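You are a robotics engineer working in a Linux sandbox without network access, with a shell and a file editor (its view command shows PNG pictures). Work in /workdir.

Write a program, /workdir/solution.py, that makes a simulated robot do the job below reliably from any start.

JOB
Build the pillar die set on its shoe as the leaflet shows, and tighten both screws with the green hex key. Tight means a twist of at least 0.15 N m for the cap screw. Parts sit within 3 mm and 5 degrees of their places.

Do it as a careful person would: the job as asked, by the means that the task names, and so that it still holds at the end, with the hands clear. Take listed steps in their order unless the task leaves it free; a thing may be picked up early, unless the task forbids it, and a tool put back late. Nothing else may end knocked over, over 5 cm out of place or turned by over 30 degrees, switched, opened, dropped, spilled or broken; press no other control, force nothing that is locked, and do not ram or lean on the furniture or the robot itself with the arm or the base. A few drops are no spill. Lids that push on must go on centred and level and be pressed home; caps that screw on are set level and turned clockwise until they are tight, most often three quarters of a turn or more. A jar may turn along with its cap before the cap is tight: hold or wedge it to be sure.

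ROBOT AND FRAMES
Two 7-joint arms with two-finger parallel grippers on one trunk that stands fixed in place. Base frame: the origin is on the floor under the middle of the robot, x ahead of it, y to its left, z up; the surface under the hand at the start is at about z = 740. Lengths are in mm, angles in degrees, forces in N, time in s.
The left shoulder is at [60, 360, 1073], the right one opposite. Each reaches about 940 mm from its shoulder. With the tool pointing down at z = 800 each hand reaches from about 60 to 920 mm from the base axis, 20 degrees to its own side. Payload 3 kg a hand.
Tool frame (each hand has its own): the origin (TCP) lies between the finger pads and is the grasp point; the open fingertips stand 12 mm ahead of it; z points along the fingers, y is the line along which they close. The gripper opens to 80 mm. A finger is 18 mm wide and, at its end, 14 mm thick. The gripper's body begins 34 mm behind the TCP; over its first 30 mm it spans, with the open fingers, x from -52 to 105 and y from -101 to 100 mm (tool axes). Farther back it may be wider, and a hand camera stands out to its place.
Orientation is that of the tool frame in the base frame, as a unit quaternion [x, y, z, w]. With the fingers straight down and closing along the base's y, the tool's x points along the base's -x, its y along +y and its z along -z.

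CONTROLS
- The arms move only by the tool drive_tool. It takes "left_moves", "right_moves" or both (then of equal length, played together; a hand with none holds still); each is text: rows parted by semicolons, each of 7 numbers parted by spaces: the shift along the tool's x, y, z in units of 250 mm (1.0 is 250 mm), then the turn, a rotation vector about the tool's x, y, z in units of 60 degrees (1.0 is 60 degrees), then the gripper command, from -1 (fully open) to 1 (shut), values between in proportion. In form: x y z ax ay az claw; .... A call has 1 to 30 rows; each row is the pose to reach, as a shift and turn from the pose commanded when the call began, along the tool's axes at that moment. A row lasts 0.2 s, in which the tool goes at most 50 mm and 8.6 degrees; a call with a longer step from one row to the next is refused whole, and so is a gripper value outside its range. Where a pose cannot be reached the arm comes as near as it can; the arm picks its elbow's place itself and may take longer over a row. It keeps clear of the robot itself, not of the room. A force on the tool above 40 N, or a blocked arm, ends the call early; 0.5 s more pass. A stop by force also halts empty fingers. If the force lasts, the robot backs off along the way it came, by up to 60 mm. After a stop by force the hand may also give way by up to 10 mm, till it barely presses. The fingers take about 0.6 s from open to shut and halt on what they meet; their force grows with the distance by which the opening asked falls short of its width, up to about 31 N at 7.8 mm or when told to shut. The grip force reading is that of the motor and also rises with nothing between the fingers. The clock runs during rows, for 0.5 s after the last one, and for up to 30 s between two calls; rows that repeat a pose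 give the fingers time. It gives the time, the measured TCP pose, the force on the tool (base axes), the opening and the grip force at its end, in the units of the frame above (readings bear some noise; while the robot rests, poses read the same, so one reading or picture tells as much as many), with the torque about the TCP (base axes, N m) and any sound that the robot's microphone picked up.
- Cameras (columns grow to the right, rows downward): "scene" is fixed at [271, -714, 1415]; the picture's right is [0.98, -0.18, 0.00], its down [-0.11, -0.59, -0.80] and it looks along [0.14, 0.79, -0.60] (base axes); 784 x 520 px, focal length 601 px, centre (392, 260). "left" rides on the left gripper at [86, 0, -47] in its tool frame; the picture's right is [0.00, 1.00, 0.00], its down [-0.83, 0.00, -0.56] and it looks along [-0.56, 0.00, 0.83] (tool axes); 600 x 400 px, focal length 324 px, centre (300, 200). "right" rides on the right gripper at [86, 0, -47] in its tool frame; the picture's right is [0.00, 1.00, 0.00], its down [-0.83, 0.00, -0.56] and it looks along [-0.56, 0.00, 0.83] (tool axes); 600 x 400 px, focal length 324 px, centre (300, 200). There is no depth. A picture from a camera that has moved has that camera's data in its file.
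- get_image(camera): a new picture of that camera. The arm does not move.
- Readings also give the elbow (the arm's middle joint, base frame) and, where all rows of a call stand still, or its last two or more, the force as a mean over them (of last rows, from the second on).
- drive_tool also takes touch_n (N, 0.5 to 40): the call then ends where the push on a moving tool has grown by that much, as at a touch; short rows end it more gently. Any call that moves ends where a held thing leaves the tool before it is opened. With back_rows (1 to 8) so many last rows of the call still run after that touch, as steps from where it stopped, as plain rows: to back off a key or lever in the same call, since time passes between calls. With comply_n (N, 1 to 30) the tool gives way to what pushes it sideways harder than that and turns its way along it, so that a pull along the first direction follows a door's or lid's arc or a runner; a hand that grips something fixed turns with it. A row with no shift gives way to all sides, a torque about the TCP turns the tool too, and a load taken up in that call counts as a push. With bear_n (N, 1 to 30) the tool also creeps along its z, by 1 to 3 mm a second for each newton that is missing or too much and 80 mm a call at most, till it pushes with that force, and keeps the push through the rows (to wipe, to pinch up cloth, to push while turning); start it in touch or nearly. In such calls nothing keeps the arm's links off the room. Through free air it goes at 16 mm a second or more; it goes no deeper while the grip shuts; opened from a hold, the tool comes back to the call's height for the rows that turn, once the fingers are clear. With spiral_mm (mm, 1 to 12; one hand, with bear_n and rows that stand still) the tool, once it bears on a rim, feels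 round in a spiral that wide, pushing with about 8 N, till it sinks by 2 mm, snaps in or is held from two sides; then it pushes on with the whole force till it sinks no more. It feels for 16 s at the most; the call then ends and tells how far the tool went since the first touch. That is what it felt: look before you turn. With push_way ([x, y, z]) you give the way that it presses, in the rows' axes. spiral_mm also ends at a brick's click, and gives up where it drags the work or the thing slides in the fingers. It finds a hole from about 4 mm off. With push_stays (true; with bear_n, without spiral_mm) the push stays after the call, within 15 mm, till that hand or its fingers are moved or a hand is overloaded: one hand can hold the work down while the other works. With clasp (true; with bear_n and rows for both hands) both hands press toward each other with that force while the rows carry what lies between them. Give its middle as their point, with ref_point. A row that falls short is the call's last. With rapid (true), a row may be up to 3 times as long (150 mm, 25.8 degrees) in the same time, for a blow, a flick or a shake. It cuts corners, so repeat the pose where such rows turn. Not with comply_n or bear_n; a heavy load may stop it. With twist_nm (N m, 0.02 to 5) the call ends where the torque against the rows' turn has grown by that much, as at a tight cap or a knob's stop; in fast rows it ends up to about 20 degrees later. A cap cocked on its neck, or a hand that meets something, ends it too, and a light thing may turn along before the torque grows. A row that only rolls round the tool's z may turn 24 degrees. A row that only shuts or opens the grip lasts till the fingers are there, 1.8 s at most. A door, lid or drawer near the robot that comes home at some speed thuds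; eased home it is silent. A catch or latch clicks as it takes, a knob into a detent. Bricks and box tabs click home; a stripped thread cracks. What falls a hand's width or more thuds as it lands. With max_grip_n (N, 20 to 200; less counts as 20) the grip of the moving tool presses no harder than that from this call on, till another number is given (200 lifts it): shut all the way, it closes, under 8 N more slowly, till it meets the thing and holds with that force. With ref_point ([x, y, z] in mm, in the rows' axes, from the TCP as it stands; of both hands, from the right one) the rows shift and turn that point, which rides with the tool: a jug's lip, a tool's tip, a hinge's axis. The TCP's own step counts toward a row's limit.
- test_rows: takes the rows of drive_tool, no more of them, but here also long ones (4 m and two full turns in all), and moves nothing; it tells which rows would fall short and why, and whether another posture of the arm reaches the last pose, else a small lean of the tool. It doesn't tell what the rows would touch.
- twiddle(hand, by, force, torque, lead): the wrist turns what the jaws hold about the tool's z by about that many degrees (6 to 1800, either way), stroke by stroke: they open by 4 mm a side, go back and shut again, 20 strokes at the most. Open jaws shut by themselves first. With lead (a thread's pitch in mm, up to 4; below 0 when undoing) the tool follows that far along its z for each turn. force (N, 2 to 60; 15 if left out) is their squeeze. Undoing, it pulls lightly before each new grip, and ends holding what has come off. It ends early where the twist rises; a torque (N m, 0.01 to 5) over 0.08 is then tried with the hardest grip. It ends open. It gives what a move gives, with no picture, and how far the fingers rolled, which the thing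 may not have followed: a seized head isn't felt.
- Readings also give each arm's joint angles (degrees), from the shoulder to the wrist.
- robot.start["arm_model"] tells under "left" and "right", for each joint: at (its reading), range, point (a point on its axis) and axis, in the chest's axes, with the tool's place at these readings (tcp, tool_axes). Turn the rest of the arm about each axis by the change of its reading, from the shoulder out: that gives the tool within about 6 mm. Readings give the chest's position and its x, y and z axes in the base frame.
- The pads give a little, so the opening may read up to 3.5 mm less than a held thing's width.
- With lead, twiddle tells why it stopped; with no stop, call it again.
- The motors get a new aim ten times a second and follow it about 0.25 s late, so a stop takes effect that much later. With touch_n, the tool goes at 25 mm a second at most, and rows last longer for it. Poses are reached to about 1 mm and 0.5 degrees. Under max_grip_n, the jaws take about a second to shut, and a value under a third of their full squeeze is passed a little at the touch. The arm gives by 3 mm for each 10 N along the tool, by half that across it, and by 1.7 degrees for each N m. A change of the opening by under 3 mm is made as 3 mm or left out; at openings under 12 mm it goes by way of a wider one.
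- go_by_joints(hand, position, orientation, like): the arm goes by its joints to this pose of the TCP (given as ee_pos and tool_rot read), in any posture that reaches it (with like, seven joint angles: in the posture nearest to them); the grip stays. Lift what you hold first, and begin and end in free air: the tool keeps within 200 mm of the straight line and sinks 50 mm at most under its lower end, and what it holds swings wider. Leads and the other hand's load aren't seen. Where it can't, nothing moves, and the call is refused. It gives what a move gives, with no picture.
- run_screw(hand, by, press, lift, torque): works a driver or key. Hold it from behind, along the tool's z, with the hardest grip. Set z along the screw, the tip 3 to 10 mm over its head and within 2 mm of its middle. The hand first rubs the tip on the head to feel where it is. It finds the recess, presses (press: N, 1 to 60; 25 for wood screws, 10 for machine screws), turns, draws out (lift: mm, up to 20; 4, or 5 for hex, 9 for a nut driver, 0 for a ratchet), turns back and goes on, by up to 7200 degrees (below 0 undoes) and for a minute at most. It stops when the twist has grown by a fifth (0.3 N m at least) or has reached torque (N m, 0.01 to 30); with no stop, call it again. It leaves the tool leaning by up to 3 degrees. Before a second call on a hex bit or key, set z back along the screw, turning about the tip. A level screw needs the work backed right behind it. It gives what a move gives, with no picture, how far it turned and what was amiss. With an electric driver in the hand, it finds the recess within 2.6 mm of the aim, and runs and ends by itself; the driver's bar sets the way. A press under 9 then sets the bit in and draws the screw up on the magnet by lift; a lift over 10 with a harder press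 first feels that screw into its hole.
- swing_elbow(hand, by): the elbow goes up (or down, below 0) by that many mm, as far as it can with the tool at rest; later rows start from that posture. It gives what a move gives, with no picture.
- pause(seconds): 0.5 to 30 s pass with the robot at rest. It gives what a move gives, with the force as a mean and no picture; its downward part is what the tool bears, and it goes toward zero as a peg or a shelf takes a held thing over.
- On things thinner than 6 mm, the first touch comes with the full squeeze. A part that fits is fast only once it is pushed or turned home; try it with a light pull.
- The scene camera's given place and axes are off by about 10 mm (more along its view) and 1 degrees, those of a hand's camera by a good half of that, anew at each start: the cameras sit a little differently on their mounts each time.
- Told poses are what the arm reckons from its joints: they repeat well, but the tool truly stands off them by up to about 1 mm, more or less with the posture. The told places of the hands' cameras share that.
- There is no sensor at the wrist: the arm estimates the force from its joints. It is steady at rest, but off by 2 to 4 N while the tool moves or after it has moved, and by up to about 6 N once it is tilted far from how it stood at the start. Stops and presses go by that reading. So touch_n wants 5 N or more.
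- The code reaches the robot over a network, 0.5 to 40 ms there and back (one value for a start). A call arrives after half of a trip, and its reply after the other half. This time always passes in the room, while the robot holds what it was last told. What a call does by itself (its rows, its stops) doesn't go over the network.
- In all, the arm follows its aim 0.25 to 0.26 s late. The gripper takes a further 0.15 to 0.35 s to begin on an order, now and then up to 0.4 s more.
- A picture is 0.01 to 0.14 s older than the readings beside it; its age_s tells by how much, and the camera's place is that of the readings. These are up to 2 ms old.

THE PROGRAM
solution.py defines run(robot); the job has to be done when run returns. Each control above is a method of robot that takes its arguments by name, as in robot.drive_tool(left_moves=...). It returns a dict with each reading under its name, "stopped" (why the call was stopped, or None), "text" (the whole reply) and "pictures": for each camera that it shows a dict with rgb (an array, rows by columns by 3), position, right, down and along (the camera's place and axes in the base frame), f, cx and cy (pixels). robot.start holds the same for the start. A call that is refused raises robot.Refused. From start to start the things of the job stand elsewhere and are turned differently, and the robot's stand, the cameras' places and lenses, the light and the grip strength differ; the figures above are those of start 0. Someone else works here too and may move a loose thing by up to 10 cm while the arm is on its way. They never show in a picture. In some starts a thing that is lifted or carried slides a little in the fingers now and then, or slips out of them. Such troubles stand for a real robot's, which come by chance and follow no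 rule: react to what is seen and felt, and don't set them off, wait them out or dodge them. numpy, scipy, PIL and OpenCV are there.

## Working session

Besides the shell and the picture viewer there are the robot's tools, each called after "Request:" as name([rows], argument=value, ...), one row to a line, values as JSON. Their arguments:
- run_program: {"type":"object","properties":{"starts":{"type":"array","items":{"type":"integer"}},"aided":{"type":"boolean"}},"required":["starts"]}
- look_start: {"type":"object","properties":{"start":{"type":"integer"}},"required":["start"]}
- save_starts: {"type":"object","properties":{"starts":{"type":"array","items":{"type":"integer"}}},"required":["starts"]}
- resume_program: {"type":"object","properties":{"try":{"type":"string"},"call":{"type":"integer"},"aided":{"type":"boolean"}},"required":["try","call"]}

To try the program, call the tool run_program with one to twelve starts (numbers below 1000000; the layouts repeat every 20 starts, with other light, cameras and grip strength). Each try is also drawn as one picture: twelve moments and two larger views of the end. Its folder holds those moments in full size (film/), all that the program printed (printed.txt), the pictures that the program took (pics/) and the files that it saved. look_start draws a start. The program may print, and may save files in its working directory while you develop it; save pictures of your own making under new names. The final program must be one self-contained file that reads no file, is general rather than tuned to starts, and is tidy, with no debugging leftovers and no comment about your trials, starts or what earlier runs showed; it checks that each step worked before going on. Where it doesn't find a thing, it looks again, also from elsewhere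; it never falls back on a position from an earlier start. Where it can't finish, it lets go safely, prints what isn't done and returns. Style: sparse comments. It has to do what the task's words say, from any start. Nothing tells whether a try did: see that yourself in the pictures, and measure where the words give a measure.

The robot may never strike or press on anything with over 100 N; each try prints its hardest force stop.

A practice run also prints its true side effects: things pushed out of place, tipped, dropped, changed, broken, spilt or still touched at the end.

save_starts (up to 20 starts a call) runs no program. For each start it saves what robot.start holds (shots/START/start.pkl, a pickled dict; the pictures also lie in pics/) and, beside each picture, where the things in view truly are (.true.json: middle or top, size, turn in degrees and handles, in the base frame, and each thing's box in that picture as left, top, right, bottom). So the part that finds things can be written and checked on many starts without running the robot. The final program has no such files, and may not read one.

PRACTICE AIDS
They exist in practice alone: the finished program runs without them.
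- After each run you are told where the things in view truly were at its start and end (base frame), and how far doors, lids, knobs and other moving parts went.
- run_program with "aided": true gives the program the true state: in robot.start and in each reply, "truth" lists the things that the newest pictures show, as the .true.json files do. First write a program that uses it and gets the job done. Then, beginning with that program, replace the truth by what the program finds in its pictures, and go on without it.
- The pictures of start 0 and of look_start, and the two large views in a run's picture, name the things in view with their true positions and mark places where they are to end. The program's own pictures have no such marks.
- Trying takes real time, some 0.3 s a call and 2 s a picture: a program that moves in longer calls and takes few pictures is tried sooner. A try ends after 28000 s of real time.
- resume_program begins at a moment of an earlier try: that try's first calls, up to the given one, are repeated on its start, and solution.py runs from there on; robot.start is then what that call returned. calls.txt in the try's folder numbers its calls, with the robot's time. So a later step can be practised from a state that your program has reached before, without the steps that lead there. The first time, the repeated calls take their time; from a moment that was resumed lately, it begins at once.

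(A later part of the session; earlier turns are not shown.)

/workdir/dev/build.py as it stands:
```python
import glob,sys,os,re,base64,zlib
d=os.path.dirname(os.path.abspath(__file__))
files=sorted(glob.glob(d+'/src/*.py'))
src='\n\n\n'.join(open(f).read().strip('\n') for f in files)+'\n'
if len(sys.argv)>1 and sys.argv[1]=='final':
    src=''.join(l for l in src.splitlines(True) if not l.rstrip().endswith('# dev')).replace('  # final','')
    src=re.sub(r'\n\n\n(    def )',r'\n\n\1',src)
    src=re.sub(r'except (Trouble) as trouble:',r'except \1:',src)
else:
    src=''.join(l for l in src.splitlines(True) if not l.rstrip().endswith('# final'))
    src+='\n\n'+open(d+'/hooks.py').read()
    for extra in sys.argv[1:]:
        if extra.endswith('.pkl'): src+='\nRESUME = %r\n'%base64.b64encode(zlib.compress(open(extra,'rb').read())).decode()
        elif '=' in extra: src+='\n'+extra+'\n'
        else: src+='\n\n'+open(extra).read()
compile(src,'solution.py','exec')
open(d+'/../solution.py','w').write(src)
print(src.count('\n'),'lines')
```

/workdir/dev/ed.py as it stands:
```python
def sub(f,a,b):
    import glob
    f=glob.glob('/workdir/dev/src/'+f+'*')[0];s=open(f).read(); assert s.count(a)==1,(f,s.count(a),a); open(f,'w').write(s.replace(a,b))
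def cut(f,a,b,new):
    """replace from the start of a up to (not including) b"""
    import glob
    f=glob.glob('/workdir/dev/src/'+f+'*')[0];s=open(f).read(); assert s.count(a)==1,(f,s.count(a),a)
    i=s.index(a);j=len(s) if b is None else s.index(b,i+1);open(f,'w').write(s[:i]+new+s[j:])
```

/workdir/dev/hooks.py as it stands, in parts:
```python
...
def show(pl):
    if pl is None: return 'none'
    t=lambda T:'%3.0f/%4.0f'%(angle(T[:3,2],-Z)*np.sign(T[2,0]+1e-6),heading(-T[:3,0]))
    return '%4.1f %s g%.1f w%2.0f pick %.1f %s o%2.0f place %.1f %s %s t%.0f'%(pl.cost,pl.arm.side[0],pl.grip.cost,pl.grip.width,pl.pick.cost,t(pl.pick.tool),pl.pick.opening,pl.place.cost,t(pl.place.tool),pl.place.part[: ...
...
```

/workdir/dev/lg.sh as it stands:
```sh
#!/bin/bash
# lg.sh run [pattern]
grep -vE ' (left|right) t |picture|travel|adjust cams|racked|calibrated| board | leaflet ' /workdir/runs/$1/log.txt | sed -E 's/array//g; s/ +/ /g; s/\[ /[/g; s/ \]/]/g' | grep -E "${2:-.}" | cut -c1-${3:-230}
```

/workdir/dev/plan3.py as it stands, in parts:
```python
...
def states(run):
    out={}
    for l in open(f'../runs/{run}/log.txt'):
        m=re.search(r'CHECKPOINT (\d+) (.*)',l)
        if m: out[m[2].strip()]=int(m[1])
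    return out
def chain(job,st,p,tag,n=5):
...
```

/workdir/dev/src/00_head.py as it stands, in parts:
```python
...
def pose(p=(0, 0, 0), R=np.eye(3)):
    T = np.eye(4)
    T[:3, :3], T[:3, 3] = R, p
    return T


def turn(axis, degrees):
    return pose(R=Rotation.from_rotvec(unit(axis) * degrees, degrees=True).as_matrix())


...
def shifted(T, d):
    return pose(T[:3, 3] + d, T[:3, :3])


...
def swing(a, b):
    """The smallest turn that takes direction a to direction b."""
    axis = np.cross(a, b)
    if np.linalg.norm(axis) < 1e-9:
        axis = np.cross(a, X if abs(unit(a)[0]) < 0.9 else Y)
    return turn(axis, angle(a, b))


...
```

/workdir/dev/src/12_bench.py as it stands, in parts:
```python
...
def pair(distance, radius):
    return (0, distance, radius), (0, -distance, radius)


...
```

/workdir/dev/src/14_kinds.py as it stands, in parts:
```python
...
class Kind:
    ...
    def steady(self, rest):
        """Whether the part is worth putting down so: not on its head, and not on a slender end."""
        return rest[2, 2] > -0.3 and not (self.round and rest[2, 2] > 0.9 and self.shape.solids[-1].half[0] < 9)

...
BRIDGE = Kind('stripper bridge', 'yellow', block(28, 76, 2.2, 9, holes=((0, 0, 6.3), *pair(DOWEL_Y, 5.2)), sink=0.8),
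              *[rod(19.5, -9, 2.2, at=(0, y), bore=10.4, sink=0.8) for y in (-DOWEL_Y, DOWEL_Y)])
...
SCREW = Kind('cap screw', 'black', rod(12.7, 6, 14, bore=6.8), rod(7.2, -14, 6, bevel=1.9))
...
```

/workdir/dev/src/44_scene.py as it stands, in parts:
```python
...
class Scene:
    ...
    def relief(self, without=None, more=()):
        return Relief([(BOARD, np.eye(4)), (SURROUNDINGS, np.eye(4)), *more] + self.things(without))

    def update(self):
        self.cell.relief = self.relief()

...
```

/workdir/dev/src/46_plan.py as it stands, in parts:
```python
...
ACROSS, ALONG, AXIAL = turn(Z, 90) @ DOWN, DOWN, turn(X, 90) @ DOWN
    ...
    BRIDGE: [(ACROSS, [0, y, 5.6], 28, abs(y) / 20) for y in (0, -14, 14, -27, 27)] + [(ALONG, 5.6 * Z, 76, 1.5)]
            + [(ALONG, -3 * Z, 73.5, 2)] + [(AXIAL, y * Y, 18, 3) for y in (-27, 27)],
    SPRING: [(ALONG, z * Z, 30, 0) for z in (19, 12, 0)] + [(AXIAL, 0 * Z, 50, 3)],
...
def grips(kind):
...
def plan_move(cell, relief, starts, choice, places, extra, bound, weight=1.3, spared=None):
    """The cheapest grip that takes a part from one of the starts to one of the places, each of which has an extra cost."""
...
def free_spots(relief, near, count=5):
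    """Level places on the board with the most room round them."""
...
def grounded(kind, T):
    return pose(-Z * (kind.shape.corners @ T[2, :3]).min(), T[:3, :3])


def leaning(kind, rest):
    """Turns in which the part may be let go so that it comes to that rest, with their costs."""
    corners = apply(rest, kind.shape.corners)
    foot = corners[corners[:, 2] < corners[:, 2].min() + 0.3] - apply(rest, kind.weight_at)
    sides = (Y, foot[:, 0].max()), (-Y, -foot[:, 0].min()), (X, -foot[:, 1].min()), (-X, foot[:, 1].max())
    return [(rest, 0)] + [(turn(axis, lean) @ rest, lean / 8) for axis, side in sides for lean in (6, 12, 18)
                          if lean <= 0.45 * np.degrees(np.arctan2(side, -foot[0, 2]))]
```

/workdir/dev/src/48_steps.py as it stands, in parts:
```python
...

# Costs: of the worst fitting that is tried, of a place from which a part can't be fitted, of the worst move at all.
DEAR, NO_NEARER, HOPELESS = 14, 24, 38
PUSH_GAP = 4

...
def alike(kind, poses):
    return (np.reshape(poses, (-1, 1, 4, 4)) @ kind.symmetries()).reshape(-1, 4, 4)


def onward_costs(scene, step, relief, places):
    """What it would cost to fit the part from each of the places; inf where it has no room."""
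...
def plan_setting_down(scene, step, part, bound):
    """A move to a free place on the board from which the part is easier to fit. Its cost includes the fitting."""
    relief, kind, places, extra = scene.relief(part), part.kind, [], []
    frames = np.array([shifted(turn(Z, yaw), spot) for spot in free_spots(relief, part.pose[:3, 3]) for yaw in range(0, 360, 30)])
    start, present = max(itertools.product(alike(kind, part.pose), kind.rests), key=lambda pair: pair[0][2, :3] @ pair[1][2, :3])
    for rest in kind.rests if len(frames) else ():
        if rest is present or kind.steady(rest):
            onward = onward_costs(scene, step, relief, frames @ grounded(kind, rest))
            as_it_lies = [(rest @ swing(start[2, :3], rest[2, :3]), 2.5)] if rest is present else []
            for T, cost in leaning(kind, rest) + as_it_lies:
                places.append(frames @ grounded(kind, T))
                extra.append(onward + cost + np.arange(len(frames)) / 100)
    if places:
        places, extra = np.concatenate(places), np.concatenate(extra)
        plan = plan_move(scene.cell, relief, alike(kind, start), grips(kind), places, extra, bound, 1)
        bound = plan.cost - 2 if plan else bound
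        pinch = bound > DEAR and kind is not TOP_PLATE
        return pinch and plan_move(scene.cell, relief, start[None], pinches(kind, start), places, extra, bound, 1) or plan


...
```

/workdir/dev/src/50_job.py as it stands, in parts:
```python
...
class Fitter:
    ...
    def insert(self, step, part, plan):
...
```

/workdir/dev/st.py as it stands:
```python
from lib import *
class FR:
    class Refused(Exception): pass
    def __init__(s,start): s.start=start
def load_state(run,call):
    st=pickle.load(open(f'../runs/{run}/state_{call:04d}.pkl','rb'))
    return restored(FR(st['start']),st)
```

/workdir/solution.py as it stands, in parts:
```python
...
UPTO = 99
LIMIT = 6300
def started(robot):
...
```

```bash
cd /workdir/dev; export OMP_NUM_THREADS=1; cat > /tmp/d6.py <<'E'
import sys; sys.path.insert(0,'/workdir/dev')
from plan3 import *
def show_options(job,st,p):
    sc=job.scene;kind=p.kind;relief=sc.relief(p)
    spots=free_spots(relief,p.pose[:3,3]);print('spots',spots)
    frames=np.array([shifted(turn(Z,yaw),spot) for spot in spots for yaw in range(0,360,30)])
    start,present=max(itertools.product(alike(kind,p.pose),kind.rests),key=lambda pair:pair[0][2,:3]@pair[1][2,:3])
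    for rest in kind.rests:
        on=onward_costs(sc,st,relief,frames@grounded(kind,rest))
        print('rest',rest[2,:3].round(2),kind.steady(rest),'onward',np.sort(on)[:6].round(1),[(c) for T,c in leaning(kind,rest)])
        places=np.concatenate([frames@grounded(kind,T) for T,c in leaning(kind,rest)]);extra=np.concatenate([np.full(len(frames),c) for T,c in leaning(kind,rest)])
        t=time.time();pl=plan_move(sc.cell,relief,alike(kind,start),grips(kind),places,extra,40,1);print('    ',show(pl),round(time.time()-t))
if __name__=='__main__':
    job=load_state('026_start160',191);sc=job.scene;st=job.steps[4];p=[p for p in sc.parts if p.kind is BRIDGE][0]
    p.pose=shifted(turn(Z,30)@turn(Y,180),[17.6,-173,9]);sc.update()
    show_options(job,st,p)
    run='026_start162';job=load_state(run,states(run)['cap screw on the left']);sc=job.scene;st=job.steps[14];p=[p for p in sc.parts if p.kind is SCREW][0]
    p.pose=shifted(turn(Y,180),[17,-206,14]);sc.update()
    show_options(job,st,p)
E
timeout 500 python3 /tmp/d6.py
```

```text
spots [array([  17., -172.,    0.]), array([ -16., -159.,    0.]), array([  24., -207.,    0.]), array([ -51., -157.,    0.]), array([-88., 156.,   0.])]
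rest [0. 0. 1.] True onward [1.2 1.2 1.2 1.2 1.2 1.2] [0, 0.75, 1.5, 2.25, 0.75, 1.5, 2.25, 0.75, 1.5, 2.25, 0.75, 1.5, 2.25]
     none 1
rest [-0.93  0.    0.35] True onward [5.2 7.5 8.7 8.7 8.9 9.3] [0, 0.75, 0.75, 1.5, 0.75, 1.5, 2.25, 0.75, 1.5, 2.25]
     none 1
rest [-0.   -0.99  0.11] True onward [4.6 4.7 4.8 4.8 4.9 5. ] [0, 0.75, 0.75]
     none 1
rest [-1.  0.  0.] True onward [ 7.2  7.8 10.4 10.8 11.1 13.2] [0, 0.75, 0.75, 1.5, 2.25, 0.75, 1.5, 2.25]
     29.4 r g5.2 w74 pick 14.1  42/-150 o80 place 15.3 -42/  30 [-88 156  15] t96 1
rest [-0.  0. -1.] False onward [24. 24. 24. 24. 24. 24.] [0, 0.75, 1.5, 2.25, 0.75, 1.5, 2.25, 0.75, 1.5, 2.25, 0.75, 1.5, 2.25]
      1.8 l g1.1 w28 pick 1.5   0/ -60 o42 place 0.3   0/ -90 [  17 -172    9] t180 1
spots [array([  17., -206.,    0.]), array([ -18., -206.,    0.]), array([  17., -171.,    0.]), array([   0., -237.,    0.]), array([ -35., -237.,    0.])]
rest [0. 0. 1.] False onward [2. 2. 2. 2. 2. 2.] [0]
     none 0
rest [-0.99  0.    0.14] True onward [8.2 8.6 8.6 8.8 9.1 9.2] [0, 0.75, 1.5, 0.75, 1.5, 2.25, 0.75, 0.75]
     11.1 r g4.9 w 7 pick 7.8  48/-135 o21 place 3.4 -38/  60 [ -35 -237    7] t94 2
rest [-0.  0. -1.] False onward [24. 24. 24. 24. 24. 24.] [0, 0.75, 1.5, 0.75, 1.5, 0.75, 1.5, 0.75, 1.5]
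      3.1 r g2.9 w 7 pick 3.0   0/ 105 o21 place 0.1   0/  -0 [  17 -206   14] t180 0
```

```bash
cd /workdir/dev; export OMP_NUM_THREADS=1; cat > /tmp/e.py <<'E'
import sys,re; sys.path.insert(0,'/workdir/dev')
from ed import *
sub('46_',"""+ [(ALONG, -3 * Z, 73.5, 2)] + [(AXIAL, y * Y, 18, 3) for y in (-27, 27)],""",
"""+ [(ALONG, -3 * Z, 73.5, 2)] + [(AXIAL, y * Y, 18, 3) for y in (-27, 27)] + [(ACROSS, [0, y, -4], 19.5, 1) for y in (-27, 27)],""")
sub('48_',"""# Costs: of the worst fitting that is tried, of a place from which a part can't be fitted, of the worst move at all.
DEAR, NO_NEARER, HOPELESS = 14, 24, 38
""","""# Costs: of one more move, of the worst fitting that is tried, of a place from which a part can't be fitted, of the worst move at all.
DETOUR, DEAR, NO_NEARER, HOPELESS = 10, 14, 24, 38
""")
sub('48_',"""            as_it_lies = [(rest @ swing(start[2, :3], rest[2, :3]), 2.5)] if rest is present else []
""","""            in_the_open = np.linalg.norm(frames[:, :2, 3] - start[:2, 3], axis=1).min() < 15
            if rest is not present:
                onward[onward == NO_NEARER] = min(onward.min() + DETOUR, NO_NEARER)
            elif in_the_open:
                onward[onward == NO_NEARER] += DETOUR
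            as_it_lies = [(rest @ swing(start[2, :3], rest[2, :3]), 2.5)] if rest is present else []
""")
E
python3 /tmp/e.py; cat > /tmp/d7.py <<'E'
import sys; sys.path.insert(0,'/tmp')
from d6 import *
job=load_state('026_start160',191);sc=job.scene;st=job.steps[4];p=[p for p in sc.parts if p.kind is BRIDGE][0]
p.pose=shifted(turn(Z,30)@turn(Y,180),[17.6,-173,9]);sc.update()
show_options(job,st,p)
os.environ['V']='1'
chain(job,st,p,'bridge')
p.pose=shifted(turn(Z,-13)@turn(Y,180),[25.3,-356,-3]);sc.update()
chain(job,st,p,'bridge')
run='026_start162';job=load_state(run,states(run)['cap screw on the left']);sc=job.scene;st=job.steps[14];p=[p for p in sc.parts if p.kind is SCREW][0]
p.pose=shifted(turn(Y,180),[35,-207,14]);sc.update()
chain(job,st,p,'screw')
E
timeout 500 python3 /tmp/d7.py
```

```text
spots [array([  17., -172.,    0.]), array([ -16., -159.,    0.]), array([  24., -207.,    0.]), array([ -51., -157.,    0.]), array([-88., 156.,   0.])]
rest [0. 0. 1.] True onward [1.2 1.2 1.2 1.2 1.2 1.2] [0, 0.75, 1.5, 2.25, 0.75, 1.5, 2.25, 0.75, 1.5, 2.25, 0.75, 1.5, 2.25]
     none 1
rest [-0.93  0.    0.35] True onward [5.2 7.5 8.7 8.7 8.9 9.3] [0, 0.75, 0.75, 1.5, 0.75, 1.5, 2.25, 0.75, 1.5, 2.25]
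     none 1
rest [-0.   -0.99  0.11] True onward [4.6 4.7 4.8 4.8 4.9 5. ] [0, 0.75, 0.75]
     10.8 r g3.8 w20 pick 5.3  36/ 120 o34 place 5.5 -61/ -10 [ -51 -157   39] t84 1
rest [-1.  0.  0.] True onward [ 7.2  7.8 10.4 10.8 11.1 13.2] [0, 0.75, 0.75, 1.5, 2.25, 0.75, 1.5, 2.25]
     29.4 r g5.2 w74 pick 14.1  42/-150 o80 place 15.3 -42/  30 [-88 156  15] t96 1
rest [-0.  0. -1.] False onward [24. 24. 24. 24. 24. 24.] [0, 0.75, 1.5, 2.25, 0.75, 1.5, 2.25, 0.75, 1.5, 2.25, 0.75, 1.5, 2.25]
      1.8 l g1.1 w28 pick 1.5   0/ -60 o42 place 0.3   0/ -90 [  17 -172    9] t180 1
OK  bridge 2 11s 
      SET18.7 r g4.5 w20 pick 6.0  36/ 120 o34 place 12.6 -60/  60 [  24 -207   38] t84
      fit 4.6 r g0.6 w28 pick 3.2  54/  60 o42 place 1.5 -30/  90 [-25   0  43] t0
OK  bridge 2 8s 
      SET14.2 r g3.8 w20 pick 6.7  54/-103 o34 place 7.5 -42/  60 [ -16 -159   38] t84
      fit 4.7 r g0.6 w28 pick 3.2  54/  60 o42 place 1.5 -30/  90 [-25   0  43] t0
OK  screw 4 43s 
      SET27.1 r g2.9 w 7 pick 3.0   0/  90 o21 place 24.1   0/  -0 [  17 -206   14] t180
      SET29.8 r g4.9 w 7 pick 7.8  48/-135 o21 place 22.0 -38/  60 [ -35 -237    7] t94
      SET13.9 r g3.4 w13 pick 4.6 -26/  60 o27 place 9.3 -26/  90 [ -70 -237    5] t82
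      fit 8.2 r g3.2 w13 pick 4.8  40/  90 o27 place 3.4 -42/-135 [-24  27 111] t0
```

```bash
cd /workdir/dev; export OMP_NUM_THREADS=1; sed -i 's/axis=1).min() < 15/axis=1).min() < 25/' src/48_steps.py; python3 build.py ../runs/026_start160/state_0191.pkl; sed -i 's/^LIMIT = 6300/LIMIT = 900/' ../solution.py; grep -n '^LIMIT' ../solution.py
cat > /tmp/mass.sh <<'E'
cd /workdir/dev; export OMP_NUM_THREADS=1
for r in 026_start170:11 024_start132:12 026_start177:13 026_start174:14; do SEED=${r#*:} python3 plan3.py ${r%:*} 4 9 12 13 14 2 3 11 0 5 7; done
E
nohup bash /tmp/mass.sh > /tmp/mass.txt 2>&1 &
```

```text
2386 lines
2382:LIMIT = 900
```

Request:
resume_program(try="026_start160", call=191)

```text
start 160: the program crashed; ended at 567 s after 180 calls; force stops 0; side effects: pillar spring1 is still touched; picture: runs/027_start160/film.png
truly, at the start (base frame, mm): guide pillar middle [607.0, 272.0, 809.0], turned -90.0 degrees; dowel middle [607.0, 187.0, 775.0], turned -90.0 degrees; urethane spring middle [551.0, 255.0, 777.0], turned -169.0 degrees; guide bush middle [407.0, 268.0, 767.0], turned -123.0 degrees; guide pillar middle [607.0, 227.0, 809.0], turned -90.0 degrees; dowel middle [607.0, 153.0, 775.0], turned -90.0 degrees; urethane spring middle [487.0, 209.0, 777.0], turned 63.0 degrees; guide bush middle [565.0, 139.0, 767.0], turned -100.0 degrees; die plate middle [372.0, -14.0, 757.0], turned -104.0 degrees; die button middle [387.0, 90.0, 762.0], turned 75.0 degrees; stripper bridge middle [518.0, -290.0, 757.0], turned 58.0 degrees; blue top plate middle [597.0, 10.0, 759.0], turned -90.0 degrees; headed punch middle [387.0, -133.0, 774.0], turned -57.0 degrees; shank plate middle [432.0, -221.0, 771.0], turned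 -1.0 degrees; cap screw middle [616.0, 121.0, 757.0], turned -75.0 degrees; cap screw middle [627.0, -104.0, 757.0], turned -142.0 degrees
truly, at the end (base frame, mm): guide pillar middle [480.0, -54.0, 811.0], turned 90.0 degrees; dowel middle [480.0, -17.0, 783.0], turned -121.0 degrees; urethane spring middle [551.0, 255.0, 777.0], turned -169.0 degrees; guide bush middle [407.0, 268.0, 767.0], turned -123.0 degrees; guide pillar middle [480.0, 74.0, 811.0], turned 135.0 degrees; dowel middle [480.0, 37.0, 783.0], turned -135.0 degrees; urethane spring middle [479.0, 74.0, 799.0], turned 35.0 degrees; guide bush middle [565.0, 139.0, 767.0], turned -100.0 degrees; die plate middle [480.0, 10.0, 780.0], turned -90.0 degrees; die button middle [480.0, 9.0, 784.0], turned 125.0 degrees; stripper bridge middle [480.0, 9.0, 795.0], turned 89.0 degrees; blue top plate middle [597.0, 10.0, 759.0], turned -90.0 degrees; headed punch middle [387.0, -133.0, 774.0], turned -57.0 degrees; shank plate middle [432.0, -221.0, 771.0], turned -1.0 degrees; cap screw middle [616.0, 121.0, 757.0], turned -75.0 degrees; pillar set board middle [505.0, 10.0, 763.0], turned -90.0 degrees
Traceback (most recent call last):
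  File "solution.py", line 2305, in run
    job.carry_out()
    ~~~~~~~~~~~~~^^
  File "solution.py", line 2289, in carry_out
    self.fitter.build(step)
    ~~~~~~~~~~~~~~~~~^^^^^^
  File "solution.py", line 2056, in build
    self.take(part, plan, attempt < 3)
    ~~~~~~~~~^^^^^^^^^^^^^^^^^^^^^^^^^
  File "solution.py", line 1829, in take
    if not self.grasp(part, plan, wary) or plan.arm.shift(22 * Z, 6):
                                           ~~~~~~~~~~~~~~^^^^^^^^^^^
  File "solution.py", line 988, in shift
    return self.move(shifted(self.tool, d), step, **options)
           ~~~~~~~~~^^^^^^^^^^^^^^^^^^^^^^^^^^^^^^^^^^^^^^^^
  File "solution.py", line 983, in move
    stopped = self.rows(rows, **options)['stopped']
              ~~~~~~~~~^^^^^^^^^^^^^^^^^
  File "solution.py", line 965, in rows
    return self.read(self.robot.drive_tool(**{self.side + '_moves': text}, **options))
                     ~~~~~~~~~~~~~~~~~~~~~^^^^^^^^^^^^^^^^^^^^^^^^^^^^^^^^^^^^^^^^^^^
  File "solution.py", line 2356, in call
    if not OFFLINE and _time.time() - _T0 > LIMIT: note('ABORT'); raise _Abort('real time limit')
                                                                  ^^^^^^^^^^^^^^^^^^^^^^^^^^^^^^^
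<run_path>._Abort: real time limit
```

```bash
cd /workdir/dev; grep -c . /tmp/mass.txt; grep -A6 BAD /tmp/mass.txt | head -80; pgrep -af 'plan3|mass.sh'; ./lg.sh 027_start160 'PLAN|TROUBLE' 200
```

```text
136
 373.8 c191 PLAN stripper bridge [12.64 -300.79 5.15] 12.0 fit 1.3 r g0.7 w28 pick 0.9 -6/ 58 o42 place 0.4 6/ 90 [-25 0 43] t0
 385.5 c197 TROUBLE the stripper bridge is not where it was
 410.7 c208 PLAN stripper bridge [25.26 -356.41 -2.98] 180.0 SET DOWN 14.3 r g3.8 w20 pick 6.5 54/-103 o34 place 7.7 -42/ 60 [-16 -159 38] t84
 486.7 c242 PLAN stripper bridge [-16.11 -158.85 37.62] 85.0 fit 4.9 r g0.7 w28 pick 3.2 55/ 60 o42 place 1.7 -30/ 90 [-25 0 43] t0
 568.3 c271 PLAN guide pillar on the left [102.61 217.02 56.7] 0.0 fit 1.4 l g1.0 w16 pick 1.1 0/ -90 o30 place 0.3 0/ 135 [-25 64 59] t0
 639.0 c301 PLAN guide pillar on the right [102.84 261.92 56.36] 0.0 fit 1.5 l g1.0 w16 pick 1.2 -0/ -60 o30 place 0.3 0/ 120 [-25 -64 59] t0
 743.9 c332 PLAN spring on the left [-18.02 199.61 25.05] 0.0 fit 2.7 l g0.9 w30 pick 1.0 -0/ 177 o44 place 1.7 0/ 150 [-24 64 69] t0
 874.5 c363 PLAN spring on the right [46.14 245.89 25.05] 0.0 fit 3.0 l g0.9 w30 pick 1.1 0/ -91 o44 place 1.9 -1/-150 [-25 -65 69] t1
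```

```bash
cd /workdir/dev; wc -l src/*; cat build.py; cat /tmp/mass.sh
```

```text
    95 src/00_head.py
   135 src/10_shapes.py
    42 src/12_bench.py
    77 src/14_kinds.py
   166 src/20_view.py
   108 src/30_kin.py
    40 src/32_relief.py
   221 src/34_find.py
   131 src/35_arm.py
   162 src/40_cell.py
    67 src/42_board.py
   176 src/44_scene.py
   174 src/46_plan.py
   173 src/48_steps.py
   281 src/50_job.py
   196 src/52_screws.py
    44 src/60_run.py
  2288 total
import glob,sys,os,re,base64,zlib
d=os.path.dirname(os.path.abspath(__file__))
files=sorted(glob.glob(d+'/src/*.py'))
src='\n\n\n'.join(open(f).read().strip('\n') for f in files)+'\n'
if len(sys.argv)>1 and sys.argv[1]=='final':
    src=''.join(l for l in src.splitlines(True) if not l.rstrip().endswith('# dev')).replace('  # final','')
    src=re.sub(r'\n\n\n(    def )',r'\n\n\1',src)
    src=re.sub(r'except (Trouble) as trouble:',r'except \1:',src)
else:
    src=''.join(l for l in src.splitlines(True) if not l.rstrip().endswith('# final'))
    src+='\n\n'+open(d+'/hooks.py').read()
    for extra in sys.argv[1:]:
        if extra.endswith('.pkl'): src+='\nRESUME = %r\n'%base64.b64encode(zlib.compress(open(extra,'rb').read())).decode()
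        elif '=' in extra: src+='\n'+extra+'\n'
        else: src+='\n\n'+open(extra).read()
compile(src,'solution.py','exec')
open(d+'/../solution.py','w').write(src)
print(src.count('\n'),'lines')
cd /workdir/dev; export OMP_NUM_THREADS=1
for r in 026_start170:11 024_start132:12 026_start177:13 026_start174:14; do SEED=${r#*:} python3 plan3.py ${r%:*} 4 9 12 13 14 2 3 11 0 5 7; done
```

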